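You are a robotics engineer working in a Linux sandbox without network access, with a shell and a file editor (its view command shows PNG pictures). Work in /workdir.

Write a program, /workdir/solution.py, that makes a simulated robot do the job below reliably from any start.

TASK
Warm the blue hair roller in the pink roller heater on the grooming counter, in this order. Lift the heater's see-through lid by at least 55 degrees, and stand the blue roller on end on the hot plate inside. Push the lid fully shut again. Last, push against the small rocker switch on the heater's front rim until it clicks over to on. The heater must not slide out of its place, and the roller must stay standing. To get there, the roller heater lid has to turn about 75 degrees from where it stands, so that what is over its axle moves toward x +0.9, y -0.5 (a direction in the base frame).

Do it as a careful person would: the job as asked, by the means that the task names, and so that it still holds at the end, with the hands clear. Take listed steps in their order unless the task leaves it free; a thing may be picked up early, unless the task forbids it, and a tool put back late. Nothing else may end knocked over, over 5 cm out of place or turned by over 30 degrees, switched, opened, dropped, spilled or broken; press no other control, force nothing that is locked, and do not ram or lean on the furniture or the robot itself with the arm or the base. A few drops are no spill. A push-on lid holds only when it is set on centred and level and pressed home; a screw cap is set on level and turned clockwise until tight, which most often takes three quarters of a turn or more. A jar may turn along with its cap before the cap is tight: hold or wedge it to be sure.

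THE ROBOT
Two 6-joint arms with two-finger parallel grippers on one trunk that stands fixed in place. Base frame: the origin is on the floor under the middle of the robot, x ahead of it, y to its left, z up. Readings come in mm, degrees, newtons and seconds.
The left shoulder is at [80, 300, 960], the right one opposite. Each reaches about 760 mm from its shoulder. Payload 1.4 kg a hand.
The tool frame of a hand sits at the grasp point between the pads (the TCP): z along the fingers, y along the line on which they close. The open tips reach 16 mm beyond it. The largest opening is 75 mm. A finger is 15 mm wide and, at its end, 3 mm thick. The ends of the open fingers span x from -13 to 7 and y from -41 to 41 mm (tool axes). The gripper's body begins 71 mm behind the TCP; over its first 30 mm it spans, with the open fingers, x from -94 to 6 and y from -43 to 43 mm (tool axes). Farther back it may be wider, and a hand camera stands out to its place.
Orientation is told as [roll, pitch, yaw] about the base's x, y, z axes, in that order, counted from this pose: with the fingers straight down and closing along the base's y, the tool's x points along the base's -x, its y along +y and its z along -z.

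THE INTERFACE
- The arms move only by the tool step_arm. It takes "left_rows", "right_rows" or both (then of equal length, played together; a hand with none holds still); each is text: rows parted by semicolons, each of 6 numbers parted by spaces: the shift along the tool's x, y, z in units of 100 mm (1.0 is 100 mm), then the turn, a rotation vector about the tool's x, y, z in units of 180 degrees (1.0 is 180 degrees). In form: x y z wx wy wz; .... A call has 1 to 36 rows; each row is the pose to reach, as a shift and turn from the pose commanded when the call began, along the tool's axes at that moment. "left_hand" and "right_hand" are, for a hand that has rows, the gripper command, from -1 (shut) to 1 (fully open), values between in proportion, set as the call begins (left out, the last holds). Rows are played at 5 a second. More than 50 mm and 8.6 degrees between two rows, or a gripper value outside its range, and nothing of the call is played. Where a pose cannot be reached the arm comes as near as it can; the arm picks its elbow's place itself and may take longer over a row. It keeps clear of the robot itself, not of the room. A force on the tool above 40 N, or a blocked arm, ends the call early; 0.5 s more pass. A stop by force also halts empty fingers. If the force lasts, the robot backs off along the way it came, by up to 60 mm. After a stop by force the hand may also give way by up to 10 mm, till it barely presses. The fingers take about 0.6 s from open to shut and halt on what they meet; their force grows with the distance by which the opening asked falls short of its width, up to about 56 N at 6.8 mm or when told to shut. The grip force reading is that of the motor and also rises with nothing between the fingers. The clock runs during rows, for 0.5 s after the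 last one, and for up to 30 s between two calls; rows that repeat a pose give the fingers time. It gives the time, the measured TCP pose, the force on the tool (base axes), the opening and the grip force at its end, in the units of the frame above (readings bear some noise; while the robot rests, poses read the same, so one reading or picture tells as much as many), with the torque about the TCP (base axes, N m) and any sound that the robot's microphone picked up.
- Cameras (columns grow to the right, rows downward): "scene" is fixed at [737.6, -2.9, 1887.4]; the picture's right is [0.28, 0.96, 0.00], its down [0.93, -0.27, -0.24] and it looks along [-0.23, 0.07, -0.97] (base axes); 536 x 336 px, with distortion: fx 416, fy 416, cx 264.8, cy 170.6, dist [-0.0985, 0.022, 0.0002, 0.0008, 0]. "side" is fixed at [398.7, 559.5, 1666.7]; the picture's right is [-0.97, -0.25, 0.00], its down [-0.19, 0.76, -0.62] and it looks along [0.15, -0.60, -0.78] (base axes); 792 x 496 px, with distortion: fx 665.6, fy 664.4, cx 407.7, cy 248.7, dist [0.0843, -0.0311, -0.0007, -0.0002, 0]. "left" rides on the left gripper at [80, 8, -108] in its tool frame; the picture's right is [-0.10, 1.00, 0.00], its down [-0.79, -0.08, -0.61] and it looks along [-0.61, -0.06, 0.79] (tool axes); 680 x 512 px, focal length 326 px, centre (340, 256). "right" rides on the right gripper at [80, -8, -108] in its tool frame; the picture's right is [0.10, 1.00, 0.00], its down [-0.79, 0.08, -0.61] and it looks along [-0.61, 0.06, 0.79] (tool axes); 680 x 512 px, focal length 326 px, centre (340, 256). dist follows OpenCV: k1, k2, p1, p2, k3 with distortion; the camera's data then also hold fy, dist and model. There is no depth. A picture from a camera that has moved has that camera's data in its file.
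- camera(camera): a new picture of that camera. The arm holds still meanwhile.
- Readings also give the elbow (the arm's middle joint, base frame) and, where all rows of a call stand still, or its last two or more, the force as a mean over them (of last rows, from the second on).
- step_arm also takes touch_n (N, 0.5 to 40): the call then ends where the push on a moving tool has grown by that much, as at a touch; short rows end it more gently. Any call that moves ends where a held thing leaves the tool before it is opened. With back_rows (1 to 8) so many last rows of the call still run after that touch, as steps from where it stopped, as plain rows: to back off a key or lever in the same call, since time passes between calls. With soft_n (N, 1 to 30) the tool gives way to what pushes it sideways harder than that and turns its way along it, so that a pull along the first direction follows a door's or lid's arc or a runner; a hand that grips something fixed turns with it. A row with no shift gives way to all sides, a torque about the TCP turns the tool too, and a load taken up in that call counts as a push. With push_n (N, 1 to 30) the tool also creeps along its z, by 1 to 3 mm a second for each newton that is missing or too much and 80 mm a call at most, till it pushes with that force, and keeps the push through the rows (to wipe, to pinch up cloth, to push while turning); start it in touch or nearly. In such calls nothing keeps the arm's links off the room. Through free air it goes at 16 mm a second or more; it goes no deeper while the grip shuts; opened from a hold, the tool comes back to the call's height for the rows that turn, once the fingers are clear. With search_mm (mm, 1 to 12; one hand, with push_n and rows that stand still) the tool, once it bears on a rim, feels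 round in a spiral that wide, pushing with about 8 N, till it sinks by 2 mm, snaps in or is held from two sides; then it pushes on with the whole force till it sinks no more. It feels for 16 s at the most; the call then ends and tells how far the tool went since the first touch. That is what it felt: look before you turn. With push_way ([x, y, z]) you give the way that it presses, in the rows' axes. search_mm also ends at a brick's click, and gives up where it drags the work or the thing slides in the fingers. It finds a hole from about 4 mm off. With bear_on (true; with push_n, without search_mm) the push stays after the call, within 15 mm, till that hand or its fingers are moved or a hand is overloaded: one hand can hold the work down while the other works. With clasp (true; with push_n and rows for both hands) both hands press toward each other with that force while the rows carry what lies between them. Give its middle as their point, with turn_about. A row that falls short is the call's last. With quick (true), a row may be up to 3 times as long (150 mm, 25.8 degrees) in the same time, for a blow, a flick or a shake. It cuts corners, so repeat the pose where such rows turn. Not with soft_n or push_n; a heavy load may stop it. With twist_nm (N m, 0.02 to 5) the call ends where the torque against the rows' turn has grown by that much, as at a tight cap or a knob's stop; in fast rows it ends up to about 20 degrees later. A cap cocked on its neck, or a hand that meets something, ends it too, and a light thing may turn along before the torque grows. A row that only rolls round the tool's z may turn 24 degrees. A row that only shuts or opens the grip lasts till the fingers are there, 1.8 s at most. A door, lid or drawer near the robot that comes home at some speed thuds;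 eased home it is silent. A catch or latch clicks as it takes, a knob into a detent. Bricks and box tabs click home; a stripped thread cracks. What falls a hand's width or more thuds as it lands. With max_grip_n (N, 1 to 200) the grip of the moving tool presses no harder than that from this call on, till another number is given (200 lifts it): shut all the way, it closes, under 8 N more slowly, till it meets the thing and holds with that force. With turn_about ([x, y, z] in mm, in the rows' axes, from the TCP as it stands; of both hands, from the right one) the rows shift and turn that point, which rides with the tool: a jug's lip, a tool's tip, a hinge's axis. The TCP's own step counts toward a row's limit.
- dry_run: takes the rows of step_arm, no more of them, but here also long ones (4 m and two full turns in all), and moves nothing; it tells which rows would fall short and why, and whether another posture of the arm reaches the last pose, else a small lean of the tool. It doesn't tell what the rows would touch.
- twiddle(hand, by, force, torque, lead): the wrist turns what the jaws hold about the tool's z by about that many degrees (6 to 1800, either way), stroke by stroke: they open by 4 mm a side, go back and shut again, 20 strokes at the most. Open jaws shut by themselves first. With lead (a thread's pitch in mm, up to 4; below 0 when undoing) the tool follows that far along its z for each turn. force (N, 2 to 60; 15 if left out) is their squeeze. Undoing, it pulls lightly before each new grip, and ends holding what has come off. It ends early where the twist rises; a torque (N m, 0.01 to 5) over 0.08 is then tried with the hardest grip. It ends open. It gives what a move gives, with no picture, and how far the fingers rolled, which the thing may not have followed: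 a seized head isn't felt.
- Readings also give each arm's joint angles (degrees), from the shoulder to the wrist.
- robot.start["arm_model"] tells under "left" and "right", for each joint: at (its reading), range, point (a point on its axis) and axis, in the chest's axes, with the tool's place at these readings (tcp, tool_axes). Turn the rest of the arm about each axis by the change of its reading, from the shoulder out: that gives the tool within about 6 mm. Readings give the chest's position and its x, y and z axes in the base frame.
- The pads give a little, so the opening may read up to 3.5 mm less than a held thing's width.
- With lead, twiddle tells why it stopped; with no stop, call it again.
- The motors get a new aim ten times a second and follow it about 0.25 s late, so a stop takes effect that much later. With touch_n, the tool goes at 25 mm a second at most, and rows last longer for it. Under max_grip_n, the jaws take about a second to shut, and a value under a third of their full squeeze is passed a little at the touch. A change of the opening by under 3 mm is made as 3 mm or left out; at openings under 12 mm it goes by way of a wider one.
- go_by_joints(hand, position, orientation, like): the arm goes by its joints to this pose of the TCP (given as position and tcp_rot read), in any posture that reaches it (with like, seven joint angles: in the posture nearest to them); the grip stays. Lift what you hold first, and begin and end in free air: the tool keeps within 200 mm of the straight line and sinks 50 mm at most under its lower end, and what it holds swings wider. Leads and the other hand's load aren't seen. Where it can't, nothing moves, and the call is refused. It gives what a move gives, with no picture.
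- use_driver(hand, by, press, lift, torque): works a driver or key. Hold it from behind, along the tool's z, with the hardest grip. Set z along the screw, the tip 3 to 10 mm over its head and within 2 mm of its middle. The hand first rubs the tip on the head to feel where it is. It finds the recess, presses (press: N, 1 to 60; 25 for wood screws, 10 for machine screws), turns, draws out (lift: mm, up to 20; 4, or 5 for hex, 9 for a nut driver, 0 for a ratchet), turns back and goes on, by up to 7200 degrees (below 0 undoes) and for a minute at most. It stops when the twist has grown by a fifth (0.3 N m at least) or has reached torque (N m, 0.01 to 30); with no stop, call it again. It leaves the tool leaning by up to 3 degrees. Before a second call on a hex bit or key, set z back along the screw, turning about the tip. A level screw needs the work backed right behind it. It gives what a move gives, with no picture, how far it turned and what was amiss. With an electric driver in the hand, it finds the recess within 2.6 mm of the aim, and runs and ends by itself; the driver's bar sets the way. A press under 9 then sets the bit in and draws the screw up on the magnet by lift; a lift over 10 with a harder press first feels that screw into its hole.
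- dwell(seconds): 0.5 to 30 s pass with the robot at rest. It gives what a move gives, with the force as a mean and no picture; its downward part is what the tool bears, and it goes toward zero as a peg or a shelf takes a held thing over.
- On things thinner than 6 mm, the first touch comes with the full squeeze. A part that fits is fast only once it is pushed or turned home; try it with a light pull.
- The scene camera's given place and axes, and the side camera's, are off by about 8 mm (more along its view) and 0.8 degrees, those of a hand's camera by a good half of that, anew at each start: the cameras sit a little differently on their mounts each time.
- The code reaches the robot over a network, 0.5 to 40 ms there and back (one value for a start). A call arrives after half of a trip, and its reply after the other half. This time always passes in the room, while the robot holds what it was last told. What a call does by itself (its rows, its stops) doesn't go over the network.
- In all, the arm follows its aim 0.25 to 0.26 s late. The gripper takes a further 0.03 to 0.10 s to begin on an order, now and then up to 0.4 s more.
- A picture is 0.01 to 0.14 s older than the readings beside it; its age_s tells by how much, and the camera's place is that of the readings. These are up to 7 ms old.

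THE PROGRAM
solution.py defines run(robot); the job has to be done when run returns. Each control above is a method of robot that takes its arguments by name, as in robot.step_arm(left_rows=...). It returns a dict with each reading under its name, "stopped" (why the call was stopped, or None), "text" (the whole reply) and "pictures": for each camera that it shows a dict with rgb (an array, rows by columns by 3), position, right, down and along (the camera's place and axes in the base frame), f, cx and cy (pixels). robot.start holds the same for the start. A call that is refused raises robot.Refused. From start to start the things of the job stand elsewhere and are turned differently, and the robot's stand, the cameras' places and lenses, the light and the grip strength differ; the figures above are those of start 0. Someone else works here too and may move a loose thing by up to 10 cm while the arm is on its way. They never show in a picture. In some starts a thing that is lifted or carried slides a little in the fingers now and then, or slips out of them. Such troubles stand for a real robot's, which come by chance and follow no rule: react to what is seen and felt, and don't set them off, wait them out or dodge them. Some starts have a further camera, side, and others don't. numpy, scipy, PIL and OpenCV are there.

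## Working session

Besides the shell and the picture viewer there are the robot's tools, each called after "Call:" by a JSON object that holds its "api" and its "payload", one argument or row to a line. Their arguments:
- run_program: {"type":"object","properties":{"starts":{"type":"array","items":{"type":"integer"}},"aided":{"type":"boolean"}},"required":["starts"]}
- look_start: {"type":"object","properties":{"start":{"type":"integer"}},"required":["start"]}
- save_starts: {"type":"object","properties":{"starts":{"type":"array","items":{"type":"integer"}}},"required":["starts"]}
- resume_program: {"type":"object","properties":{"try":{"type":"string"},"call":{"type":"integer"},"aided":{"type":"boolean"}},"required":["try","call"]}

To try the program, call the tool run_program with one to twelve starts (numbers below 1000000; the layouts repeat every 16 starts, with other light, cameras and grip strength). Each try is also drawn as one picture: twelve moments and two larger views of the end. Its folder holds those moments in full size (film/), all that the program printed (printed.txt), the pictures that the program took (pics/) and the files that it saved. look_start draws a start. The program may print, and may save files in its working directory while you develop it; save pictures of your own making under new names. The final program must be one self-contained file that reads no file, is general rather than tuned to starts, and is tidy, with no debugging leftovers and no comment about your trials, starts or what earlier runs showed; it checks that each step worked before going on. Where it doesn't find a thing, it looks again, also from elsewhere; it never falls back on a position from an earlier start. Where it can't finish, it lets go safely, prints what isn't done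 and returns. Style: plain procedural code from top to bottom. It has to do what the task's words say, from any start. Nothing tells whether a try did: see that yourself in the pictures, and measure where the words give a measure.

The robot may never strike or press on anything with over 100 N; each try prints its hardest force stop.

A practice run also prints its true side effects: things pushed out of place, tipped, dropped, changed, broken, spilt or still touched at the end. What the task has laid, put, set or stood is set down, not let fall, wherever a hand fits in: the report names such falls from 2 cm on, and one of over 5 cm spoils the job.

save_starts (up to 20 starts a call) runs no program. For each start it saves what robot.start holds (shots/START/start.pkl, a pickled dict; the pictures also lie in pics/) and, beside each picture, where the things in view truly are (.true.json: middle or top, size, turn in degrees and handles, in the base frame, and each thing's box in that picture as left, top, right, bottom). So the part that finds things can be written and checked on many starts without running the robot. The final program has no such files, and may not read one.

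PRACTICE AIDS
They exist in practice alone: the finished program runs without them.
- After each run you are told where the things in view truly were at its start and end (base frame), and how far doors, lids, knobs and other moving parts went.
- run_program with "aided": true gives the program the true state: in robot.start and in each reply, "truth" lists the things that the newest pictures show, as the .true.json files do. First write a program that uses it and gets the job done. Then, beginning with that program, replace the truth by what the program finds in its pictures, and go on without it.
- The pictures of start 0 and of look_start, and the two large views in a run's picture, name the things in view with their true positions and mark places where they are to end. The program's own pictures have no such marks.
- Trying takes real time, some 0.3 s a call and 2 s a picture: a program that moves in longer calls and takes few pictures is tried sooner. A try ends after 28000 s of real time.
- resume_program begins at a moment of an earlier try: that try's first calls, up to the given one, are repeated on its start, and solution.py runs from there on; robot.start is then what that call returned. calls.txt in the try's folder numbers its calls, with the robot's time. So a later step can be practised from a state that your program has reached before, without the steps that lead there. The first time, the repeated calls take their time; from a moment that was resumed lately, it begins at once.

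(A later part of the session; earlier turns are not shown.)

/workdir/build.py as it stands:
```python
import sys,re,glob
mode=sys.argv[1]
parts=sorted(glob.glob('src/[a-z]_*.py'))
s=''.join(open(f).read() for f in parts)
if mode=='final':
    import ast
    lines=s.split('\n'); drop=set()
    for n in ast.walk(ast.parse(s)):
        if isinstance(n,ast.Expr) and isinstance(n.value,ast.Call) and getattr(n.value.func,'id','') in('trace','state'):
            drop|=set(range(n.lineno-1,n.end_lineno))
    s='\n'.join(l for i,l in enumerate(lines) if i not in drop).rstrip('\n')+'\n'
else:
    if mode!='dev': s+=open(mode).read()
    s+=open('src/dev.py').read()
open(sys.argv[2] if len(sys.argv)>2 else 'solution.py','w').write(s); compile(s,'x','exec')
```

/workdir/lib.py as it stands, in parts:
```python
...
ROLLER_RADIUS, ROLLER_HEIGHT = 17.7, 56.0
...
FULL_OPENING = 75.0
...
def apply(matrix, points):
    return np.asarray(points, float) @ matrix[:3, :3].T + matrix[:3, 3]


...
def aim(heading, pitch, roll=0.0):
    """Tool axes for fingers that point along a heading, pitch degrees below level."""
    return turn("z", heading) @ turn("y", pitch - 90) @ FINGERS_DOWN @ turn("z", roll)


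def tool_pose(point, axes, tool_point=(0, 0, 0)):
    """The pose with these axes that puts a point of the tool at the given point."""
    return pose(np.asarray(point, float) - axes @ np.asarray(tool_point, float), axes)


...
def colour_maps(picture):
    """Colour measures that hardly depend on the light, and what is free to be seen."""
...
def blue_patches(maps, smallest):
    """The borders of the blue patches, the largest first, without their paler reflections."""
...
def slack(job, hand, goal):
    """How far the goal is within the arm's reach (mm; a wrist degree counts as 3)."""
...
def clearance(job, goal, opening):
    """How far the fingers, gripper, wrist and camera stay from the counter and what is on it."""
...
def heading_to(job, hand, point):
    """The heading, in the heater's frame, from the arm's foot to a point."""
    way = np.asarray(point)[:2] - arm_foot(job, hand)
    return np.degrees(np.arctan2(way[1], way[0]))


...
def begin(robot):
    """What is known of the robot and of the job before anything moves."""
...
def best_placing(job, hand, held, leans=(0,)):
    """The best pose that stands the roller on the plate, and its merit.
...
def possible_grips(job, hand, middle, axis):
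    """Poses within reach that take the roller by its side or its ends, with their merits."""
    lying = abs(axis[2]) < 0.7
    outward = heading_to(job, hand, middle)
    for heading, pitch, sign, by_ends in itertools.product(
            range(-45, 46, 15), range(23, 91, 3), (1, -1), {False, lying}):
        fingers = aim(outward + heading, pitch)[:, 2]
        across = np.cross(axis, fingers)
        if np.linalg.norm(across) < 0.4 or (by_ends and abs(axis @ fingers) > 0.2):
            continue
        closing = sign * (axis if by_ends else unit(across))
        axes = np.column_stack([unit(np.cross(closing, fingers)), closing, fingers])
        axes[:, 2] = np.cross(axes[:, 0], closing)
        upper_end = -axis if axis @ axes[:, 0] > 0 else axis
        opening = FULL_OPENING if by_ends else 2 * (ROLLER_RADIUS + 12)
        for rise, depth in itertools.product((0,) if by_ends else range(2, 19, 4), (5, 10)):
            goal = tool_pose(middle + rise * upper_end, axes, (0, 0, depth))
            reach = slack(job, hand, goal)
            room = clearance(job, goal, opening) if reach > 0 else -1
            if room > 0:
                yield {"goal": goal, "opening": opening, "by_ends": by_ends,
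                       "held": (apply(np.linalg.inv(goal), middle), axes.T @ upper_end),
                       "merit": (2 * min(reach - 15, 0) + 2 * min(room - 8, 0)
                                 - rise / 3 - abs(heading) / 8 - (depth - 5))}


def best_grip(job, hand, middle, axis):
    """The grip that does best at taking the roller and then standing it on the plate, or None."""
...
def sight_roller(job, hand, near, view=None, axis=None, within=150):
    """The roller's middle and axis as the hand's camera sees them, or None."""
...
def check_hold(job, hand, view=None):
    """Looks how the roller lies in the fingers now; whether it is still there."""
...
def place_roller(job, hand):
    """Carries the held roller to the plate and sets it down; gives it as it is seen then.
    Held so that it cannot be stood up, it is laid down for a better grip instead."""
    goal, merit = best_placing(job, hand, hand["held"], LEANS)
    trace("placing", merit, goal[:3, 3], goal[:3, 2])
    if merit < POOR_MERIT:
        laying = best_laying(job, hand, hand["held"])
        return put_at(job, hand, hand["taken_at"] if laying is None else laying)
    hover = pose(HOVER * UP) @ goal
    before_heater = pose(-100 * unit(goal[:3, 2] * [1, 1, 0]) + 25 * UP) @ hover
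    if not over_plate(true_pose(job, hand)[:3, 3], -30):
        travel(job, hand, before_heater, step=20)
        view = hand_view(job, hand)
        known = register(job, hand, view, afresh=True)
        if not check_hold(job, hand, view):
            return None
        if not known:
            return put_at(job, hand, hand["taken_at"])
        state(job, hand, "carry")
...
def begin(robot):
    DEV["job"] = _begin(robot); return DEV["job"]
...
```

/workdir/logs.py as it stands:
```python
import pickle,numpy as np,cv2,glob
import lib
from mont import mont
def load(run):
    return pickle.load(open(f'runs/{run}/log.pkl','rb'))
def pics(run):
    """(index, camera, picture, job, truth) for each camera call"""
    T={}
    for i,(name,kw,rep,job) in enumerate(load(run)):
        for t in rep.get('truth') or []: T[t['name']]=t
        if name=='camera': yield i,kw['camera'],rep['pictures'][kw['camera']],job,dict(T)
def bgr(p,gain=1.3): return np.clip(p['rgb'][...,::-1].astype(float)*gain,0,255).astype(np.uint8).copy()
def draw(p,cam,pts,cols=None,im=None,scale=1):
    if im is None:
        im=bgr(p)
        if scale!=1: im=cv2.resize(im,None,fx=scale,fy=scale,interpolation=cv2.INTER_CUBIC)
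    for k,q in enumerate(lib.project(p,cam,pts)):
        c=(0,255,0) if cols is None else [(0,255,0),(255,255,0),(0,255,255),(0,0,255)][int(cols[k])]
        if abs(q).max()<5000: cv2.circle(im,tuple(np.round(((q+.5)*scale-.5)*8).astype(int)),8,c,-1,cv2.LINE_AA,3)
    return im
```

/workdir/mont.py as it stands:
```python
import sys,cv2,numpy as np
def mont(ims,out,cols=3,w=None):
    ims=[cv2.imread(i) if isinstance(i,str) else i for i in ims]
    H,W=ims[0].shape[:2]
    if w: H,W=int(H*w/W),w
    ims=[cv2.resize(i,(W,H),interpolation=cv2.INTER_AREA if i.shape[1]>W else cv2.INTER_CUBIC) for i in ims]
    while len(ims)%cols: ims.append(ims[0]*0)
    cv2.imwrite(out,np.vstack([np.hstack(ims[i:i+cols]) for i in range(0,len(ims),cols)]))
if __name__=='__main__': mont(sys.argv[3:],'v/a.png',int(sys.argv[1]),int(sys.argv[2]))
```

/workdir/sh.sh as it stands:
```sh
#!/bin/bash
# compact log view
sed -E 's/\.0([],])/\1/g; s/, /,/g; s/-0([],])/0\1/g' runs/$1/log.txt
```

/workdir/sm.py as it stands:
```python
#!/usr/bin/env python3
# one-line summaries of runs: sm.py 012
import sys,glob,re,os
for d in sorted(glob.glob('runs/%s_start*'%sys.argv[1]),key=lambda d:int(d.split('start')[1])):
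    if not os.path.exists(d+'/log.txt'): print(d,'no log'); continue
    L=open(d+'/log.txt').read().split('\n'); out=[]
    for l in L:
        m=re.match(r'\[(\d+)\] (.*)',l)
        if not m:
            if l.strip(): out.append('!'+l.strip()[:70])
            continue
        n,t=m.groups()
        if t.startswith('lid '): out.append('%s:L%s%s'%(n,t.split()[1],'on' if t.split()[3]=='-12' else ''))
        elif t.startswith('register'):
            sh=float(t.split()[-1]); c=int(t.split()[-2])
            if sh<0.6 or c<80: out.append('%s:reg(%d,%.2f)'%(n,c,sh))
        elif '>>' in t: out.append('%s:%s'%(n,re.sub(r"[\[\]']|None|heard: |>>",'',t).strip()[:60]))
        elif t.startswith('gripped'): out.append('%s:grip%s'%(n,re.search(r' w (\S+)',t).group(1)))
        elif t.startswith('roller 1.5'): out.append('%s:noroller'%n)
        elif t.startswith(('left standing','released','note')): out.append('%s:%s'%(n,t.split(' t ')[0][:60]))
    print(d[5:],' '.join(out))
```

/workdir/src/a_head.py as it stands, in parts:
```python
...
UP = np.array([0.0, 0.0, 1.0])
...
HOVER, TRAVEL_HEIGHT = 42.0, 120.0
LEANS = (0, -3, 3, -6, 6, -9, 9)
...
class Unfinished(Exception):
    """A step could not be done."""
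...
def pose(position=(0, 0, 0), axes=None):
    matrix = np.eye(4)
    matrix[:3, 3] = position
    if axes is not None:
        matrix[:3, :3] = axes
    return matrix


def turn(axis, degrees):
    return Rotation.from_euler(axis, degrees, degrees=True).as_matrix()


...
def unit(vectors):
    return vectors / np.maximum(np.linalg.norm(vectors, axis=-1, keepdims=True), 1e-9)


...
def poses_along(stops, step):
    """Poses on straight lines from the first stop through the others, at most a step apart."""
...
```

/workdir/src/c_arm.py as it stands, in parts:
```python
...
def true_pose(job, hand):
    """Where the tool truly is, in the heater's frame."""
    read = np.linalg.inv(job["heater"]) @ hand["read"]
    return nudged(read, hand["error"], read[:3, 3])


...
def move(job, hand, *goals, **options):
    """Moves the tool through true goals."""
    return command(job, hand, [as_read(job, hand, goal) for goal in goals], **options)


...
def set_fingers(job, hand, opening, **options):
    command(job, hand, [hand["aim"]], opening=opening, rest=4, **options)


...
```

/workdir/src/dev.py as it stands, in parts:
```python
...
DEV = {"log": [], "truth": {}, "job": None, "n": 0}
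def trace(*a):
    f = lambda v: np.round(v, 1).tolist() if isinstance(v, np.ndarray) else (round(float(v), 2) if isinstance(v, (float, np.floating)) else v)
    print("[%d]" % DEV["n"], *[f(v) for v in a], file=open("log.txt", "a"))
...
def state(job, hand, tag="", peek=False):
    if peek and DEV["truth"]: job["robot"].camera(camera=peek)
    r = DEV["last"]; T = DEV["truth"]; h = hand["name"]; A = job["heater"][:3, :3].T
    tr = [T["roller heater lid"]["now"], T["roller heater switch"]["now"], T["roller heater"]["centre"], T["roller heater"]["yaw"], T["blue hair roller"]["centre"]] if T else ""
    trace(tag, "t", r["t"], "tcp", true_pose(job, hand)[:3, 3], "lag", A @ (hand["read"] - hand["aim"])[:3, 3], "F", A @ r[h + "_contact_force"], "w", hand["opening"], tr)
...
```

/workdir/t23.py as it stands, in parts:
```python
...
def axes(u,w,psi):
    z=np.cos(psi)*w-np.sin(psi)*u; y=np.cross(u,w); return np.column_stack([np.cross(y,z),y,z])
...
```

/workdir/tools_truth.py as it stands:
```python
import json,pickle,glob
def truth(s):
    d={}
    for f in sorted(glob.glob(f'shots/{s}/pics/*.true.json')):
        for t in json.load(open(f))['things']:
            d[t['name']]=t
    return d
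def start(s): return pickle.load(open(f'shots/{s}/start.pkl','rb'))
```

```bash
cd /workdir && cat > e_drop.py <<'E'

# ---- experiment: let the roller fall once on its way
_place_roller = place_roller
def place_roller(job, hand):
    if DEV.get("dropped"): return _place_roller(job, hand)
    DEV["dropped"] = True
    rng = np.random.default_rng(int(abs(job["robot"].start["pictures"]["scene"]["position"][0]) * 10))
    goal = best_placing(job, hand, hand["held"], LEANS)[0]
    hover = pose(HOVER * UP) @ goal
    before = pose(-100 * unit(goal[:3, 2] * [1, 1, 0]) + 25 * UP) @ hover
    here = true_pose(job, hand)
    path = poses_along([here, pose((0, 0, 60)) @ here, before, hover], 12)
    k = int(len(path) * rng.uniform(*DROP_AT))
    tilt = pose(axes=Rotation.from_rotvec(np.radians([0, rng.uniform(-10, 10), rng.choice([-1, 1]) * DROP_TILT])).as_matrix())
    move(job, hand, *path[2:k:3], path[k] @ tilt, rest=0)
    set_fingers(job, hand, 45)
    trace("note dropped at", np.round(true_pose(job, hand)[:3, 3]))
    set_fingers(job, hand, 0)
    check_hold(job, hand)
    state(job, hand, "after drop", "scene")
DROP_AT, DROP_TILT = (0.1, 0.75), 30
def close_lid(job, hand): raise Unfinished("experiment over")
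E
python3 - <<'E'
s=open('/workdir/src/dev.py').read()
s=s.replace('''tr = [T["roller heater lid"]["now"], T["roller heater switch"]["now"], T["roller heater"]["centre"], T["roller heater"]["yaw"], T["blue hair roller"]["centre"]] if T else ""''',
'''tr = [T["roller heater lid"]["now"], T["roller heater switch"]["now"], np.round(turn("z", 30) @ np.subtract(T["blue hair roller"]["centre"], T["roller heater"]["centre"]) + 32 * UP).tolist(), T["blue hair roller"].get("tilt")] if T else ""''')
s=s.replace('''    if peek and DEV["truth"]: job''','''    if peek and DEV["truth"] and tag.split()[0] in DEV.get("peeks", ("gripped", "down", "released", "after")) and hand["held"] is not None or (peek and DEV["truth"] and tag.startswith(("released", "after"))): job''')
open('/workdir/src/dev.py','w').write(s)
s=open('/workdir/sm.py').read()
s=s.replace("elif t.startswith('roller 1.5')","elif t.startswith(('grip ','placing','laying')): out.append('%s:%s%s'%(n,t[:3],t.split()[1]))\n        elif t.startswith('roller 1.5')")
open('/workdir/sm.py','w').write(s)
E
python3 build.py e_drop.py
```

```text
(no output)
```

Call:
{"api": "run_program", "payload": {
  "starts": [0,2,3,5],
  "aided": true
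}}

```text
start 0: the program ran to its end; ended at 411 s after 267 calls; force stops 0; side effects: none; picture: runs/017_start0/film.png
truly, at the start (base frame, mm): roller heater lid middle [683.0, 148.0, 950.0], turned to -0.0 degrees (shut 0.0, open 95.0); blue hair roller middle [633.0, -43.0, 878.0], turned -76.0 degrees; roller heater hot plate top [684.0, 148.0, 889.0], turned -120.0 degrees; roller heater switch middle [569.0, 116.0, 889.0], turned to -12.0 degrees (shut -12.0, open 12.0); comb middle [524.0, -140.0, 852.0], turned -98.0 degrees; orange flannel middle [595.0, -421.0, 853.0], its own corners [[464.0, -334.0, 853.0], [506.0, -548.0, 853.0], [722.0, -506.0, 853.0], [680.0, -292.0, 853.0]], 100% lying open; roller heater middle [667.0, 158.0, 882.0], turned -120.0 degrees; electric toothbrush middle [694.0, -200.0, 958.0], turned -90.0 degrees; hair dryer middle [727.0, 490.0, 889.0], turned -90.0 degrees; pink bath sponge middle [574.0, -620.0, 870.0]; grooming counter top drawer middle [640.0, 0.0, 709.0], slid to 0.0 (shut 0.0, open 336.0)
truly, at the end (base frame, mm): roller heater lid middle [752.0, 109.0, 989.0], turned to 74.2 degrees (shut 0.0, open 95.0); blue hair roller middle [676.0, 148.0, 917.0], turned -177.0 degrees; roller heater hot plate top [684.0, 148.0, 889.0], turned -120.0 degrees; roller heater switch middle [569.0, 116.0, 889.0], turned to -12.0 degrees (shut -12.0, open 12.0); comb middle [523.0, -141.0, 852.0], turned -98.0 degrees; orange flannel middle [595.0, -421.0, 853.0], its own corners [[464.0, -334.0, 853.0], [506.0, -548.0, 853.0], [722.0, -506.0, 853.0], [680.0, -292.0, 853.0]], 100% lying open; electric toothbrush middle [694.0, -200.0, 958.0], turned -90.0 degrees; roller heater middle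 [667.0, 157.0, 882.0], turned -120.0 degrees; hair dryer middle [727.0, 490.0, 889.0], turned -90.0 degrees; pink bath sponge middle [574.0, -620.0, 870.0]; hand soap pump head middle [821.0, -450.0, 1004.0], slid to -0.0 (shut 0.0, open 16.0)
truly, parts that move: roller heater lid turns from 0 (shut) to 95 (open) degrees: -0 at the start, -0 to 74.5 on the way, 74.2 at the end; roller heater switch turns from -12 (shut) to 12 (open) degrees: -12 at the start, -12 to -12 on the way, -12 at the end; grooming counter top drawer slides from 0 (shut) to 336 (open) mm: 0 at the start, 0 to 0 on the way, 0 at the end; hand soap pump head slides from 0 (shut) to 16 (open) mm: -0 at the start, -0 to -0 on the way, -0 at the end; counter power point third switch turns from -12 (shut) to 12 (open) degrees: 12 at the start, 12 to 12 on the way, 12 at the end; counter power point fourth switch turns from -12 (shut) to 12 (open) degrees: -12 at the start, -12 to -12 on the way, -12 at the end; grooming counter second drawer slides from 0 (shut) to 336 (open) mm: 0 at the start, 0 to 0 on the way, 0 at the end; hair dryer switch slides from 0 (shut) to 20 (open) mm: 0 at the start, 0 to 0 on the way, 0 at the end
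Not done: experiment over

start 2: the program ran to its end; ended at 206 s after 117 calls; force stops 0; side effects: blue hair roller tipped; blue hair roller was dropped, not set down; blue hair roller was let fall 7 cm into its place; picture: runs/017_start2/film.png
truly, at the start (base frame, mm): roller heater lid middle [733.0, 98.0, 950.0], turned to -0.0 degrees (shut 0.0, open 95.0); blue hair roller middle [691.0, -125.0, 878.0], turned -167.0 degrees; roller heater hot plate top [734.0, 98.0, 889.0], turned -120.0 degrees; roller heater switch middle [619.0, 66.0, 889.0], turned to -12.0 degrees (shut -12.0, open 12.0); comb middle [574.0, -190.0, 852.0], turned -98.0 degrees; orange flannel middle [645.0, -471.0, 853.0], its own corners [[514.0, -384.0, 853.0], [556.0, -598.0, 853.0], [772.0, -556.0, 853.0], [730.0, -342.0, 853.0]], 100% lying open; electric toothbrush middle [744.0, -250.0, 958.0], turned -90.0 degrees; hair dryer middle [777.0, 440.0, 889.0], turned -90.0 degrees; roller heater middle [717.0, 108.0, 882.0], turned -120.0 degrees; grooming counter top drawer middle [690.0, -50.0, 709.0], slid to 0.0 (shut 0.0, open 336.0); pink bath sponge middle [624.0, -670.0, 870.0]
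truly, at the end (base frame, mm): roller heater lid middle [801.0, 59.0, 989.0], turned to 73.6 degrees (shut 0.0, open 95.0); blue hair roller middle [788.0, -144.0, 867.0], turned -26.0 degrees; roller heater hot plate top [734.0, 98.0, 889.0], turned -120.0 degrees; roller heater switch middle [619.0, 66.0, 889.0], turned to -12.0 degrees (shut -12.0, open 12.0); comb middle [574.0, -190.0, 852.0], turned -98.0 degrees; orange flannel middle [645.0, -471.0, 853.0], its own corners [[514.0, -384.0, 853.0], [556.0, -598.0, 853.0], [772.0, -556.0, 853.0], [730.0, -342.0, 853.0]], 100% lying open; electric toothbrush middle [744.0, -250.0, 958.0], turned -90.0 degrees; hair dryer middle [777.0, 440.0, 889.0], turned -90.0 degrees; roller heater middle [717.0, 107.0, 882.0], turned -120.0 degrees
truly, parts that move: roller heater lid turns from 0 (shut) to 95 (open) degrees: -0 at the start, -0 to 73.7 on the way, 73.6 at the end; roller heater switch turns from -12 (shut) to 12 (open) degrees: -12 at the start, -12 to -12 on the way, -12 at the end; grooming counter top drawer slides from 0 (shut) to 336 (open) mm: 0 at the start, 0 to 0 on the way, 0 at the end; counter power point second switch turns from -12 (shut) to 12 (open) degrees: 12 at the start, 12 to 12 on the way, 12 at the end; counter power point third switch turns from -12 (shut) to 12 (open) degrees: 12 at the start, 12 to 12 on the way, 12 at the end; counter power point first switch turns from -12 (shut) to 12 (open) degrees: 12 at the start, 12 to 12 on the way, 12 at the end; counter power point fourth switch turns from -12 (shut) to 12 (open) degrees: -12 at the start, -12 to -12 on the way, -12 at the end; hand soap pump head slides from 0 (shut) to 16 (open) mm: -0 at the start, -0 to -0 on the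 way, -0 at the end
Not done: no hand can take the roller

start 3: the program ran to its end; ended at 134 s after 93 calls; force stops 0; side effects: none; picture: runs/017_start3/film.png
truly, at the start (base frame, mm): roller heater lid middle [683.0, 98.0, 950.0], turned to -0.0 degrees (shut 0.0, open 95.0); blue hair roller middle [620.0, -189.0, 878.0], turned -149.0 degrees; roller heater hot plate top [684.0, 98.0, 889.0], turned -120.0 degrees; roller heater switch middle [569.0, 66.0, 889.0], turned to -12.0 degrees (shut -12.0, open 12.0); comb middle [524.0, -190.0, 852.0], turned -98.0 degrees; orange flannel middle [595.0, -471.0, 853.0], its own corners [[464.0, -384.0, 853.0], [506.0, -598.0, 853.0], [722.0, -556.0, 853.0], [680.0, -342.0, 853.0]], 100% lying open; electric toothbrush middle [694.0, -250.0, 958.0], turned -90.0 degrees; hair dryer middle [727.0, 440.0, 889.0], turned -90.0 degrees; roller heater middle [667.0, 108.0, 882.0], turned -120.0 degrees; hair dryer switch middle [724.0, 392.0, 904.0], slid to 0.0 (shut 0.0, open 20.0); grooming counter top drawer middle [640.0, -50.0, 709.0], slid to 0.0 (shut 0.0, open 336.0); pink bath sponge middle [574.0, -670.0, 870.0]
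truly, at the end (base frame, mm): roller heater lid middle [752.0, 59.0, 989.0], turned to 74.1 degrees (shut 0.0, open 95.0); blue hair roller middle [649.0, 63.0, 917.0], turned -83.0 degrees; roller heater hot plate top [684.0, 98.0, 889.0], turned -120.0 degrees; roller heater switch middle [569.0, 66.0, 889.0], turned to -12.0 degrees (shut -12.0, open 12.0); comb middle [524.0, -190.0, 852.0], turned -98.0 degrees; orange flannel middle [595.0, -471.0, 853.0], its own corners [[464.0, -384.0, 853.0], [506.0, -598.0, 853.0], [722.0, -556.0, 853.0], [680.0, -342.0, 853.0]], 100% lying open; electric toothbrush middle [694.0, -250.0, 958.0], turned -90.0 degrees; hair dryer middle [727.0, 440.0, 889.0], turned -90.0 degrees; hair dryer switch middle [724.0, 392.0, 904.0], slid to 0.0 (shut 0.0, open 20.0); roller heater middle [667.0, 108.0, 882.0], turned -120.0 degrees; pink bath sponge middle [574.0, -670.0, 870.0]; grooming counter top drawer middle [640.0, -50.0, 709.0], slid to 0.0 (shut 0.0, open 336.0)
truly, parts that move: roller heater lid turns from 0 (shut) to 95 (open) degrees: -0 at the start, -0 to 74.3 on the way, 74.1 at the end; roller heater switch turns from -12 (shut) to 12 (open) degrees: -12 at the start, -12 to -12 on the way, -12 at the end; hair dryer switch slides from 0 (shut) to 20 (open) mm: 0 at the start, 0 to 0 on the way, 0 at the end; grooming counter top drawer slides from 0 (shut) to 336 (open) mm: 0 at the start, 0 to 0 on the way, 0 at the end; counter power point second switch turns from -12 (shut) to 12 (open) degrees: 12 at the start, 12 to 12 on the way, 12 at the end; counter power point third switch turns from -12 (shut) to 12 (open) degrees: 12 at the start, 12 to 12 on the way, 12 at the end; counter power point first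 switch turns from -12 (shut) to 12 (open) degrees: 12 at the start, 12 to 12 on the way, 12 at the end; counter power point fourth switch turns from -12 (shut) to 12 (open) degrees: -12 at the start, -12 to -12 on the way, -12 at the end
Not done: experiment over

start 5: the program ran to its end; ended at 283 s after 183 calls; force stops 0; side effects: none; picture: runs/017_start5/film.png
truly, at the start (base frame, mm): roller heater lid middle [733.0, 48.0, 950.0], turned to -0.0 degrees (shut 0.0, open 95.0); blue hair roller middle [673.0, -276.0, 878.0], turned 63.0 degrees; roller heater hot plate top [734.0, 48.0, 889.0], turned -120.0 degrees; roller heater switch middle [619.0, 16.0, 889.0], turned to -12.0 degrees (shut -12.0, open 12.0); comb middle [574.0, -240.0, 852.0], turned -98.0 degrees; orange flannel middle [645.0, -521.0, 853.0], its own corners [[514.0, -434.0, 853.0], [556.0, -648.0, 853.0], [772.0, -606.0, 853.0], [730.0, -392.0, 853.0]], 100% lying open; hair dryer middle [777.0, 390.0, 889.0], turned -90.0 degrees; electric toothbrush middle [744.0, -300.0, 958.0], turned -90.0 degrees; hair dryer switch middle [774.0, 342.0, 904.0], slid to 0.0 (shut 0.0, open 20.0); grooming counter top drawer middle [690.0, -100.0, 709.0], slid to 0.0 (shut 0.0, open 336.0); roller heater middle [717.0, 58.0, 882.0], turned -120.0 degrees
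truly, at the end (base frame, mm): roller heater lid middle [802.0, 8.0, 989.0], turned to 74.8 degrees (shut 0.0, open 95.0); blue hair roller middle [697.0, -7.0, 917.0], turned -49.0 degrees; roller heater hot plate top [734.0, 48.0, 889.0], turned -120.0 degrees; roller heater switch middle [619.0, 16.0, 889.0], turned to -12.0 degrees (shut -12.0, open 12.0); comb middle [574.0, -240.0, 852.0], turned -98.0 degrees; electric toothbrush middle [744.0, -300.0, 958.0], turned -90.0 degrees; hair dryer middle [777.0, 390.0, 889.0], turned -90.0 degrees; orange flannel middle [645.0, -521.0, 853.0], its own corners [[514.0, -434.0, 853.0], [556.0, -648.0, 853.0], [772.0, -606.0, 853.0], [730.0, -392.0, 853.0]], 100% lying open; hair dryer switch middle [774.0, 342.0, 904.0], slid to 0.0 (shut 0.0, open 20.0); roller heater middle [717.0, 58.0, 882.0], turned -120.0 degrees
truly, parts that move: roller heater lid turns from 0 (shut) to 95 (open) degrees: -0 at the start, -0 to 75 on the way, 74.8 at the end; roller heater switch turns from -12 (shut) to 12 (open) degrees: -12 at the start, -12 to -12 on the way, -12 at the end; hair dryer switch slides from 0 (shut) to 20 (open) mm: 0 at the start, 0 to 0 on the way, 0 at the end; grooming counter top drawer slides from 0 (shut) to 336 (open) mm: 0 at the start, 0 to 0 on the way, 0 at the end; counter power point second switch turns from -12 (shut) to 12 (open) degrees: 12 at the start, 12 to 12 on the way, 12 at the end; counter power point third switch turns from -12 (shut) to 12 (open) degrees: 12 at the start, 12 to 12 on the way, 12 at the end; counter power point first switch turns from -12 (shut) to 12 (open) degrees: 12 at the start, 12 to 12 on the way, 12 at the end; counter power point fourth switch turns from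 -12 (shut) to 12 (open) degrees: -12 at the start, -12 to -12 on the way, -12 at the end
Not done: experiment over
```

```bash
cd /workdir && ./sm.py 017; ./sh.sh 017_start0 | sed -n '/dropped at/,$p' | grep -v "register\|rocker\|\] blue\|lower" | sed -E 's/ F \[[^]]*\]//; s/ t [0-9.]+ / /' | cut -c1-135 | head -90
```

```text
017_start0 5:L0.0 31:L74.5 35:L74.5 37:gri-9.3 48:grip34.8 52:note dropped at [68.0, -192.0, 125.0] 58:L75.0 60:gri-48.33 72:grip33.2 74:pla-294.8 74:lay-39.73 84:released 90:L75.0 92:gri-14.69 104:grip34.0 106:pla-3.06 109:reg(43,0.93) 120:released 126:L75.5 128:gri-17.52 140:grip33.8 142:pla-2.36 145:reg(30,0.97) 156:released 162:L75.0 164:gri-15.63 176:grip33.5 178:pla-4.65 181:reg(48,0.98) 192:released 198:L75.0 200:gri-15.88 211:grip33.5 213:pla-6.03 216:reg(64,0.64) 227:released 233:L74.5 235:gri-14.17 248:grip33.5 250:pla-6.05 253:reg(76,0.75) 255:reg(25,0.96) 263:released 266:reg(43,0.93) 266:left standing
017_start2 5:L0.0 30:L74.5 34:L74.5 36:gri-21.38 39:noroller 44:L74.5 46:gri-25.67 58:grip33.1 62:note dropped at [143.0, -286.0, 115.0] 68:L74.5 70:gri-105.0 74:L74.5 76:gri-105.0 82:L74.5 84:gri-105.0 90:L74.5 92:gri-105.0 98:L74.5 100:gri-105.0 106:L74.5 108:gri-105.0 114:L74.5 116:gri-105.0
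017_start3 5:L0.0 31:L74.5 35:L74.5 37:gri-4.24 51:grip33.1 55:note dropped at [69.0, -249.0, 132.0] 61:L74.5 63:gri-4.81 76:grip33.7 78:pla-0.41 80:reg(129,0.59) 89:released 92:left standing
017_start5 5:L0.0 30:L74.5 34:L74.5 36:gri-6.96 48:grip33.1 52:thud 52:note dropped at [-46.0, -161.0, 144.0] 58:L74.5 60:gri-50.31 71:grip33.5 72:stopped in row 6 (right hand): the held thing left the tool; 76:L74.5 78:gri-52.49 90:grip33.1 92:pla-182.96 92:lay-7.54 102:released 108:L74.5 110:gri-14.16 124:grip33.1 126:pla4.97 129:reg(66,0.62) 132:noroller 142:released 148:L74.5 150:gri-24.83 164:grip33.5 166:pla2.12 179:released 182:left standing
[52] note dropped at [68,-192,125]
[54] after drop tcp [68.5,-191.8,130.4] lag [0.2,-0.1,-8.3] w 0.0 [74.1,-12,[-23,-192,17],90]
[60] roller [-27.5,-184.6,19.8] [-0.9,-0.5,0] 0.32
[60] grip -48.33 0 -8.33 False [1.2,0,3.4] [-0.6,0,0.8] [0.7,0.4,-0.6]
[63] roller [-21.7,-184.5,19.7] [-0.9,-0.5,0] 0.43
[63] approach tcp [-73,-211.6,64.8] lag [0.9,-1.3,6.6] w 59.1 [74.1,-12,[-23,-192,17],90]
[66] roller [-22.3,-184.1,19.6] [-0.9,-0.5,0] 0.44
[66] approach tcp [-42,-196.9,39.2] lag [-2.9,-0.3,1.6] w 59.1 [74.1,-12,[-23,-192,17],90]
[69] roller [-23.5,-185.3,18.8] [-0.9,-0.5,0] 0.47
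[69] approach tcp [-25,-184.9,23.4] lag [-3,-0.9,2.9] w 59.1 [74.1,-12,[-23,-192,17],90]
[72] gripped tcp [-22.9,-185.6,22] lag [-0.8,-0.4,2.7] w 33.2 [74.1,-12,[-23,-192,17],90]
[73] lifted tcp [-23.6,-185.7,57.9] lag [-1.5,-0.5,-11.4] w 33.2 [74.1,-12,[-24,-192,52],89]
[74] roller [-24.9,-189.2,47.7] [0.9,0.4,-0.3] 1.01
[74] held [9.6,-3,4] [-0.4,-0.1,0.9]
[74] placing -294.8 [7.2,40.7,66.7] [0.4,0.2,0.9]
[74] laying -39.73
[77] roller [-180.5,21.3,63.9] [0,1,0] 1.02
[77] held [9.7,-3.1,3.7] [-0.4,-0.1,0.9]
[82] down tcp [-190.6,22.7,26.5] lag [4.6,-0.4,8.6] w 32.9 [74.1,-12,[-192,20,24],95]
[84] released tcp [-187.4,24.2,30.6] lag [7.7,1.1,12.7] w 51.0 [74.1,-12,[-178,25,17],90]
[92] roller [-175.2,28.6,14.9] [0.2,-1,0.1] 0.5
[92] grip -14.69 42 -21.86 False [17.7,0,13.3] [-1,0,-0.2] [0.1,0.1,-1]
[96] roller [-183.7,30.5,22.9] [0.3,-0.9,-0.1] 0.36
[96] approach tcp [-179.4,-0.6,89.9] lag [-0.4,-1.1,3.4] w 59.7 [74.1,-12,[-178,25,17],90]
[99] roller [-184.7,30.9,22.9] [0.3,-0.9,-0.1] 0.38
[99] approach tcp [-180.8,7.7,61.6] lag [1.1,-2.3,5.3] w 59.7 [74.1,-12,[-178,25,17],90]
[102] roller [-184.6,29.4,22.9] [0.3,-0.9,-0.1] 0.47
[102] approach tcp [-179.5,11.3,34.5] lag [1.9,-2.9,6] w 59.7 [74.1,-12,[-178,25,17],90]
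[104] gripped tcp [-181.2,12.5,31] lag [0.1,-1.7,2.5] w 34.0 [74.1,-12,[-179,25,17],90]
[105] lifted tcp [-183.9,12.4,69.5] lag [-2.6,-1.8,-9] w 34.0 [74.1,-12,[-182,24,55],90]
[106] roller [-188,28.6,60.4] [0.3,-0.9,0] 0.5
[106] held [15.4,0.4,11.1] [-1,0,-0.1]
[106] placing -3.06 [4.1,-2.5,84.1] [0.9,0.3,-0.2]
[109] roller [-83.2,-27.6,137.3] [0.1,0,1] 0.4
[109] held [15.1,0.2,11.7] [-1,0,-0.1]
[112] roller [-184.7,28.4,69.5] [0.3,-0.9,-0.1] 0.38
[112] held [15.3,0.3,11.3] [-1,0,-0.1]
[118] down tcp [-182.8,10.4,30.5] lag [3.9,4,11.3] w 33.8 [74.1,-12,[-182,24,17],91]
[120] released tcp [-185.9,8.4,25.2] lag [0.9,2,6] w 51.8 [74.1,-12,[-182,24,17],90]
[128] roller [-179.4,27.9,13.8] [0.2,-1,0.1] 0.4
[128] grip -17.52 41 -24.4 False [17.7,0,13.2] [-1,0,-0.2] [0.1,0.1,-1]
[132] roller [-187.9,30,22] [0.3,-0.9,-0.1] 0.4
[132] approach tcp [-182.2,-0.9,90.3] lag [0.9,-1,4.4] w 59.4 [74.1,-12,[-182,24,17],90]
[135] roller [-188.7,30,21.9] [0.3,-0.9,-0.1] 0.4
[135] approach tcp [-183.5,7.9,62.5] lag [2.8,-2,6.7] w 59.4 [74.1,-12,[-182,24,17],90]
[138] roller [-189,28.5,22.1] [0.3,-0.9,-0.1] 0.41
[138] approach tcp [-183.5,10,32.7] lag [2.3,-3.4,4.5] w 59.4 [74.1,-12,[-182,24,17],90]
[140] gripped tcp [-184.5,11.4,30.9] lag [1.3,-2,2.7] w 33.8 [74.1,-12,[-182,24,17],90]
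[141] lifted tcp [-187.4,11.4,68] lag [-1.6,-2,-10.2] w 33.8 [74.1,-12,[-185,24,53],90]
[142] roller [-191.7,28.1,58.1] [0.3,-0.9,-0.1] 0.46
[142] held [15.9,0.1,12] [-1,0,-0.1]
[142] placing -2.36 [3.4,-2.7,84.7] [0.9,0.3,-0.2]
[145] roller [-81.3,-28.8,140.2] [0.1,0,1] 0.46
[145] held [15.7,0,12.7] [-1,0,-0.1]
[148] roller [-186.8,26.6,68.7] [0.3,-0.9,0] 0.41
[148] held [15.8,0.1,12.1] [-1,0,-0.1]
[154] down tcp [-185.3,8.7,30.7] lag [4.7,2.2,11.7] w 33.8 [74.1,-12,[-183,23,17],91]
[156] released tcp [-189.3,7.5,24.1] lag [0.8,1.1,5.1] w 51.6 [74.1,-12,[-182,24,17],90]
[164] roller [-181.1,27.5,14.5] [0.2,-1,0.1] 0.49
[164] grip -15.63 42 -22.36 False [13.7,0,12.8] [-1,0,-0.2] [0.1,0.2,-1]
[168] roller [-189.5,29.2,23.7] [0.3,-1,-0.1] 0.36
[168] approach tcp [-182.9,1.4,88.4] lag [-0.6,0.3,2.2] w 60.2 [74.1,-12,[-185,24,17],90]
[171] roller [-190.4,29.9,23.5] [0.3,-0.9,-0.1] 0.33
[171] approach tcp [-187.3,8.8,59.4] lag [1.6,-3.7,4.5] w 60.2 [74.1,-12,[-185,24,17],90]
[174] roller [-190.5,28.2,23.1] [0.3,-0.9,-0.1] 0.44
[174] approach tcp [-186.2,13.9,34.7] lag [2.5,-3.7,5.4] w 60.2 [74.1,-12,[-185,24,17],90]
[176] gripped tcp [-187.8,15,31.8] lag [0.9,-2.6,2.5] w 33.5 [74.1,-12,[-185,24,17],90]
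[177] lifted tcp [-189.9,15.7,69.6] lag [-1.3,-1.9,-9.7] w 33.5 [74.1,-12,[-187,25,54],90]
[178] roller [-193.3,28.6,60.1] [0.3,-0.9,-0.1] 0.36
[178] held [11.7,0.2,11.3] [-1,0,-0.1]
[178] placing -4.65 [3.6,-2.7,80.7] [0.9,0.3,-0.2]
[181] roller [-83.6,-27.3,138.4] [0.1,0,1] 0.38
[181] held [11.5,0.1,12] [-1,0,-0.1]
[184] roller [-189.5,27.4,70.6] [0.3,-0.9,-0.1] 0.38
[184] held [11.6,0.2,11.3] [-1,0,-0.1]
[190] down tcp [-188.7,12.6,31.4] lag [2.8,4.9,12] w 33.5 [74.1,-12,[-187,24,17],91]
[192] released tcp [-190.9,10.1,24.9] lag [0.6,2.5,5.5] w 51.3 [74.1,-12,[-186,23,17],90]
[200] roller [-183,26.4,14.8] [0.2,-1,0] 0.46
[200] grip -15.88 44 -21.79 False [13.7,0,12.7] [-1,0,-0.2] [0.1,0.2,-1]
[203] roller [-191.4,28.6,23.5] [0.3,-1,-0.1] 0.34
[203] approach tcp [-183.3,-0.2,91.3] lag [0.9,-0.6,1.9] w 59.7 [74.1,-12,[-186,23,17],90]
[206] roller [-192.4,28.7,23.7] [0.3,-1,-0.1] 0.43
[206] approach tcp [-188.7,9.3,60.6] lag [2.5,-1.7,4.4] w 59.7 [74.1,-12,[-186,23,17],90]
[209] roller [-192.5,27.3,23.2] [0.3,-1,-0.1] 0.43
[209] approach tcp [-188,13.5,34.9] lag [2.1,-0.3,5.9] w 59.7 [74.1,-12,[-186,23,17],90]
[211] gripped tcp [-188.1,13.2,34.1] lag [2.1,-0.5,5.1] w 33.5 [74.1,-12,[-185,24,17],90]
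[212] lifted tcp [-191.1,13,69.3] lag [-0.9,-0.8,-9.7] w 33.2 [74.1,-12,[-189,23,51],90]
[213] roller [-194.8,26.8,57.5] [0.3,-0.9,-0.1] 0.31
[213] held [12.4,-0.4,13.7] [-1,0,-0.1]
[213] placing -6.03 [1.9,-3,82.3] [0.9,0.3,-0.2]
```

```bash
cd /workdir && ./sh.sh 017_start5 | sed -n '/dropped at/,$p' | grep -v "rocker\|\] blue\|lower" | sed -E 's/ F \[[^]]*\]//; s/ t [0-9.]+ / /; s/doubt[^]]*\]//; s/\[7[45][.0-9]*,-12,/[/' | cut -c1-125 | awk '!/approach/ || NR<16' | sed -n '1,62p'
```

```text
[52] note dropped at [-46,-161,144]
[54] after drop tcp [-46.9,-160.4,143.3] lag [0.9,0.4,-8.8] w 0.0 [[-5,-193,17],90]
[58] register right [-0.3,-0.6,0.3] [-0.1,0,0]  231 0.8
[60] roller [-5.4,-200.2,17.9] [-0.3,-1,0] 0.39
[60] grip -50.31 0 -10.31 False [1.6,0,8.8] [-0.8,0,0.6] [0.1,0.5,-0.8]
[63] roller [-2.8,-199.9,14.7] [-0.3,-1,0] 0.41
[63] approach tcp [-14.4,-238.1,81.5] lag [-2.3,0.2,-6.2] w 59.9 [[-5,-193,17],90]
[66] roller [-5.3,-197,14] [-0.2,-1,0] 0.44
[66] approach tcp [-4.6,-217.8,49.8] lag [2.3,-1.3,9.3] w 59.9 [[-5,-193,17],90]
[69] roller [-5.4,-197.3,14.7] [-0.2,-1,0] 0.48
[69] approach tcp [-4.9,-200.6,23.1] lag [2,0.3,4.7] w 59.9 [[-5,-193,17],90]
[71] gripped tcp [-5.5,-200.6,18.4] lag [1.3,0.3,0] w 33.5 [[-5,-193,17],90]
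[72]    >> stopped in row 6 (right hand): the held thing left the tool; the commanded pose is now the measured one ['stopped 
[72] lifted tcp [-7.2,-202.2,62] lag [0,0,0] w 0.7 [[-6,-194,17],90]
[76] register right [0.1,0.5,-0.2] [-0.1,0,-0.1]  234 0.81
[78] roller [-5.6,-198.6,17.2] [-0.3,-1,0] 0.35
[78] grip -52.49 0 -12.49 False [1.6,0,8.9] [-0.8,0,0.6] [0.1,0.5,-0.8]
[81] roller [-3.9,-199,14.5] [-0.3,-1,0] 0.37
[84] roller [-6.7,-196.2,13.8] [-0.3,-1,0] 0.45
[88] roller [-6.7,-196.1,14.5] [-0.3,-1,0] 0.52
[90] gripped tcp [-7.5,-198.1,26.8] lag [0.3,0.4,6] w 33.1 [[-6,-193,19],90]
[91] lifted tcp [-6.4,-199.3,74.6] lag [1.4,-0.8,3.8] w 33.1 [[-9,-195,65],90]
[92] roller [-6.8,-198.2,64.6] [0.3,1,0] 0.46
[92] held [4.9,0.2,8.7] [-0.8,0,0.6]
[92] placing -182.96 [12.5,-18.3,67.5] [0.5,0.7,0.4]
[92] laying -7.54
[94] roller [80.5,-464.6,63.4] [0.1,1,0] 0.52
[94] held [5.1,0.2,8.4] [-0.8,0,0.6]
[100] down tcp [83.9,-467,22.7] lag [0.5,4.4,4.6] w 32.9 [[86,-454,17],90]
[102] released tcp [83.9,-466.5,22.8] lag [0.4,4.9,4.7] w 50.9 [[87,-453,17],90]
[108] register right [-0.1,0.2,0.6] [0,0,0.1]  236 0.8
[110] roller [85.2,-461.8,16.5] [-0.2,-1,0.1] 0.31
[110] grip -14.16 1 -19.12 False [17.3,0,14.8] [-1,0,-0.3] [0.1,0.2,-1]
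[113] roller [85.8,-464.3,12.6] [-0.1,-1,0] 0.39
[116] roller [84.9,-464,12.5] [-0.1,-1,0] 0.42
[121] roller [84.3,-461.5,12.9] [-0.1,-1,0] 0.47
[124] gripped tcp [82.2,-481.8,23.4] lag [0.6,-0.4,4.1] w 33.1 [[87,-453,17],90]
[125] lifted tcp [78.6,-482.1,62.5] lag [-3,-0.6,-6.8] w 33.1 [[84,-454,55],90]
[126] roller [80.8,-461.6,50.5] [-0.1,-1,0] 0.4
[126] held [17.6,-0.3,16.1] [-1,0,-0.2]
[126] placing 4.97 [11.3,-49.3,88] [0.6,0.8,-0.2]
[129] register right [2.7,3.6,-1.5] [-0.8,-0.2,-0.1]  66 0.62
[129] roller [-37.8,-124.5,135.5] [0,0,1] 0.62
[129] held [17.2,0.3,18.2] [-1,0,-0.3]
[132] roller 1.5
[140] down tcp [82.8,-484.5,24.8] lag [4.9,4.5,14.3] w 32.8 [[88,-451,18],91]
[142] released tcp [81.8,-484,25.2] lag [3.9,5,14.7] w 50.8 [[89,-452,17],90]
[148] register right [0.2,-0.3,-0.5] [0.1,-0.1,0]  231 0.79
[150] roller [87,-460.8,16] [-0.2,-1,0.1] 0.37
[150] grip -24.83 9 -27.13 False [16.4,0,17.4] [-0.9,0,-0.4] [0.2,0.3,-0.9]
[154] roller [86.4,-464.1,12.2] [-0.1,-1,0] 0.42
[157] roller [84.8,-461.2,12.6] [-0.1,-1,0] 0.44
[160] roller [85.5,-460.3,13.1] [-0.1,-1,0.1] 0.56
[164] gripped tcp [81,-481.4,23] lag [0.6,0.1,3.6] w 33.5 [[88,-453,17],90]
[165] lifted tcp [78.9,-481.6,60.3] lag [-1.5,-0.2,-9.1] w 33.5 [[86,-453,53],90]
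[166] roller [82.6,-460.7,49.2] [-0.2,-1,0.1] 0.34
[166] held [15.7,-0.1,18] [-0.9,0,-0.4]
[166] placing 2.12 [5.8,-77.6,88.8] [0.5,0.7,-0.4]
[169] register right [0.6,2.4,-1.3] [-0.6,-0.2,-0.2]  150 0.66
[169] roller [-48.6,-151.9,135.2] [0,0,1] 0.34
[169] held [16,-0.1,17.7] [-0.9,0,-0.4]
[169] carry tcp [-54.5,-158.9,157.3] lag [-0.7,-3.9,2.7] w 33.5 [[-49,-152,136],2]
```

```bash
cd /workdir && python3 - <<'E'
def sub(path,old,new,count=1):
    s=open(path).read(); assert old in s,(path,old[:60]); open(path,'w').write(s.replace(old,new,count))
p='src/e_roller.py'
sub(p,'''        opening = FULL_OPENING if by_ends else 2 * (ROLLER_RADIUS + 12)
        for rise, depth in itertools.product((0,) if by_ends else range(2, 19, 4), (5, 10)):
            goal = tool_pose(middle + rise * upper_end, axes, (0, 0, depth))
            reach = slack(job, hand, goal)
            room = clearance(job, goal, opening) if reach > 0 else -1
            if room > 0:
                yield {"goal": goal, "opening": opening, "by_ends": by_ends,
                       "held": (apply(np.linalg.inv(goal), middle), axes.T @ upper_end),
                       "merit": (2 * min(reach - 15, 0) + 2 * min(room - 8, 0)
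                                 - rise / 3 - abs(heading) / 8 - (depth - 5))}
''','''        rises = (0,) if by_ends else (-18, -10, 2, 10, 18) if lying else (2, 6, 10, 14, 18)
        for rise, depth in itertools.product(rises, (5, 10)):
            goal = tool_pose(middle + rise * upper_end, axes, (0, 0, depth))
            reach = slack(job, hand, goal)
            for play in (12, 7) if reach > 0 else ():
                opening = min((ROLLER_HEIGHT if by_ends else 2 * ROLLER_RADIUS) + 2 * play, FULL_OPENING)
                room = clearance(job, goal, opening)
                if room > 0:
                    yield {"goal": goal, "opening": opening, "by_ends": by_ends,
                           "held": (apply(np.linalg.inv(goal), middle), axes.T @ upper_end),
                           "merit": (2 * min(reach - 15, 0) + 2 * min(room - 8, 0) - abs(rise) / 3
                                     - abs(heading) / 8 - (depth - 5) - (12 - play))}
''')
sub(p,'''    before_heater = pose(-100 * unit(goal[:3, 2] * [1, 1, 0]) + 25 * UP) @ hover
''','''    heading = heading_to(job, hand, goal[:3, 3])
    before_heater = pose(hover[:3, 3] + turn("z", heading) @ (-100, 0, 25), aim(heading, 33))
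''')
E
python3 build.py dev lib.py; cat > t35.py <<'E'
from lib import *
import lib,time,sys
from tools_truth import *
out=[]
lib.trace=lambda *a:out.append(a)
class R:
    def camera(s,camera): return {'pictures':s.start['pictures']}
for s,p in ((104,(6,-80)),(104,(10,-84)),(102,(6,-80)),(100,(6,-60)),(101,(12,-60)),(107,(6,-30))):
    r=R(); r.start=start(s); T=truth(s); job=begin(r)
    job['heater']=pose((*T['roller heater']['centre'][:2],850),turn('z',-30)); job['lid']=75
    for name in ('left','right'):
        h=job['hands'][name]; g=best_grip(job,h,np.array([*p,67.]),UP)
        if g is None: print(s,name,'none'); continue
        goal,m=best_placing(job,h,g['held'],LEANS)
        print(s,name,p,round(out[-1][1]),round(g['merit']),'pitch',round(np.degrees(np.arcsin(-g['goal'][2,2]))),'z',g['goal'][2,3].round(),'open',g['opening'],'room',round(clearance(job,g['goal'],g['opening'])),'reach',round(slack(job,h,g['goal'])),apply(goal,g['held'][0]).round(),round(m))
E
python3 t35.py
```

```text
104 left (6, -80) 3 -6 pitch 23 z 87.0 open 59.4 room 8 reach 118 [18.  0. 67.] 9
104 right (6, -80) -4 -3 pitch 23 z 79.0 open 59.4 room 8 reach 43 [ 12. -60.  67.] 0
104 left (10, -84) 3 -6 pitch 23 z 87.0 open 59.4 room 8 reach 115 [18.  0. 67.] 9
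104 right (10, -84) -4 -5 pitch 23 z 83.0 open 59.4 room 9 reach 44 [  6. -70.  67.] 1
102 left (6, -80) 3 -6 pitch 23 z 87.0 open 59.4 room 8 reach 55 [18.  0. 67.] 9
102 right (6, -80) -7 -5 pitch 23 z 83.0 open 59.4 room 10 reach 26 [ 18. -80.  67.] -1
100 left (6, -60) 9 -1 pitch 35 z 72.0 open 59.4 room 11 reach 59 [18.  0. 67.] 9
100 right (6, -60) 0 -3 pitch 23 z 79.0 open 59.4 room 8 reach 52 [ 12. -40.  67.] 3
101 left (12, -60) 4 -1 pitch 23 z 71.0 open 59.4 room 9 reach 31 [12.  0. 67.] 5
101 right (12, -60) -1 -2 pitch 23 z 75.0 open 59.4 room 9 reach 30 [ 18. -60.  67.] 1
107 left (6, -30) 8 -1 pitch 32 z 72.0 open 59.4 room 14 reach 48 [18.  0. 67.] 9
107 right (6, -30) 1 -3 pitch 23 z 79.0 open 59.4 room 8 reach 51 [ 12. -30.  67.] 5
```

```bash
cd /workdir && cat > t36.py <<'E'
from logs import *
from lib import *
import lib,glob
lib.trace=lambda *a:None
ims=[]
for d in sorted(glob.glob('runs/01[34]_*')):
    L=load(d[5:]); row=[]
    gi=[i for i,x in enumerate(L) if x[1].get('max_grip_n')][-1]
    for i,(name,kw,rep,job) in enumerate(L):
        if i>gi and name=='camera' and kw['camera']=='left' and rep['left_width']<5 and i+1<len(L):
            j=L[i+1][3]; h=j['hands']['left']; h['read']=job['hands']['left']['read']
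            p=rep['pictures']['left']; m=colour_maps(p)
            s=sight_roller(j,h,np.array([10,-50,67]),(p,m))
            row.append('%d:%s'%(j['lid'],'-' if s is None else '%d,%d,%d|%.2f'%(*s[0],abs(s[1][2]))))
            if j['lid']<1 and len(ims)<6 and row[-2][0]!='0':
                im=bgr(p); 
                for b in blue_patches(m,100): cv2.drawContours(im,[b.astype(np.int32)[:,None]],-1,(0,255,255),1)
                ims.append(im)
    print(d[5:],*row[:5])
mont(ims,'v/a.png',3,420)
E
python3 t36.py
```

```text
Traceback (most recent call last):
  File "/workdir/t36.py", line 10, in <module>
    if i>gi and name=='camera' and kw['camera']=='left' and rep['left_width']<5 and i+1<len(L):
                                                            ~~~^^^^^^^^^^^^^^
KeyError: 'left_width'
```

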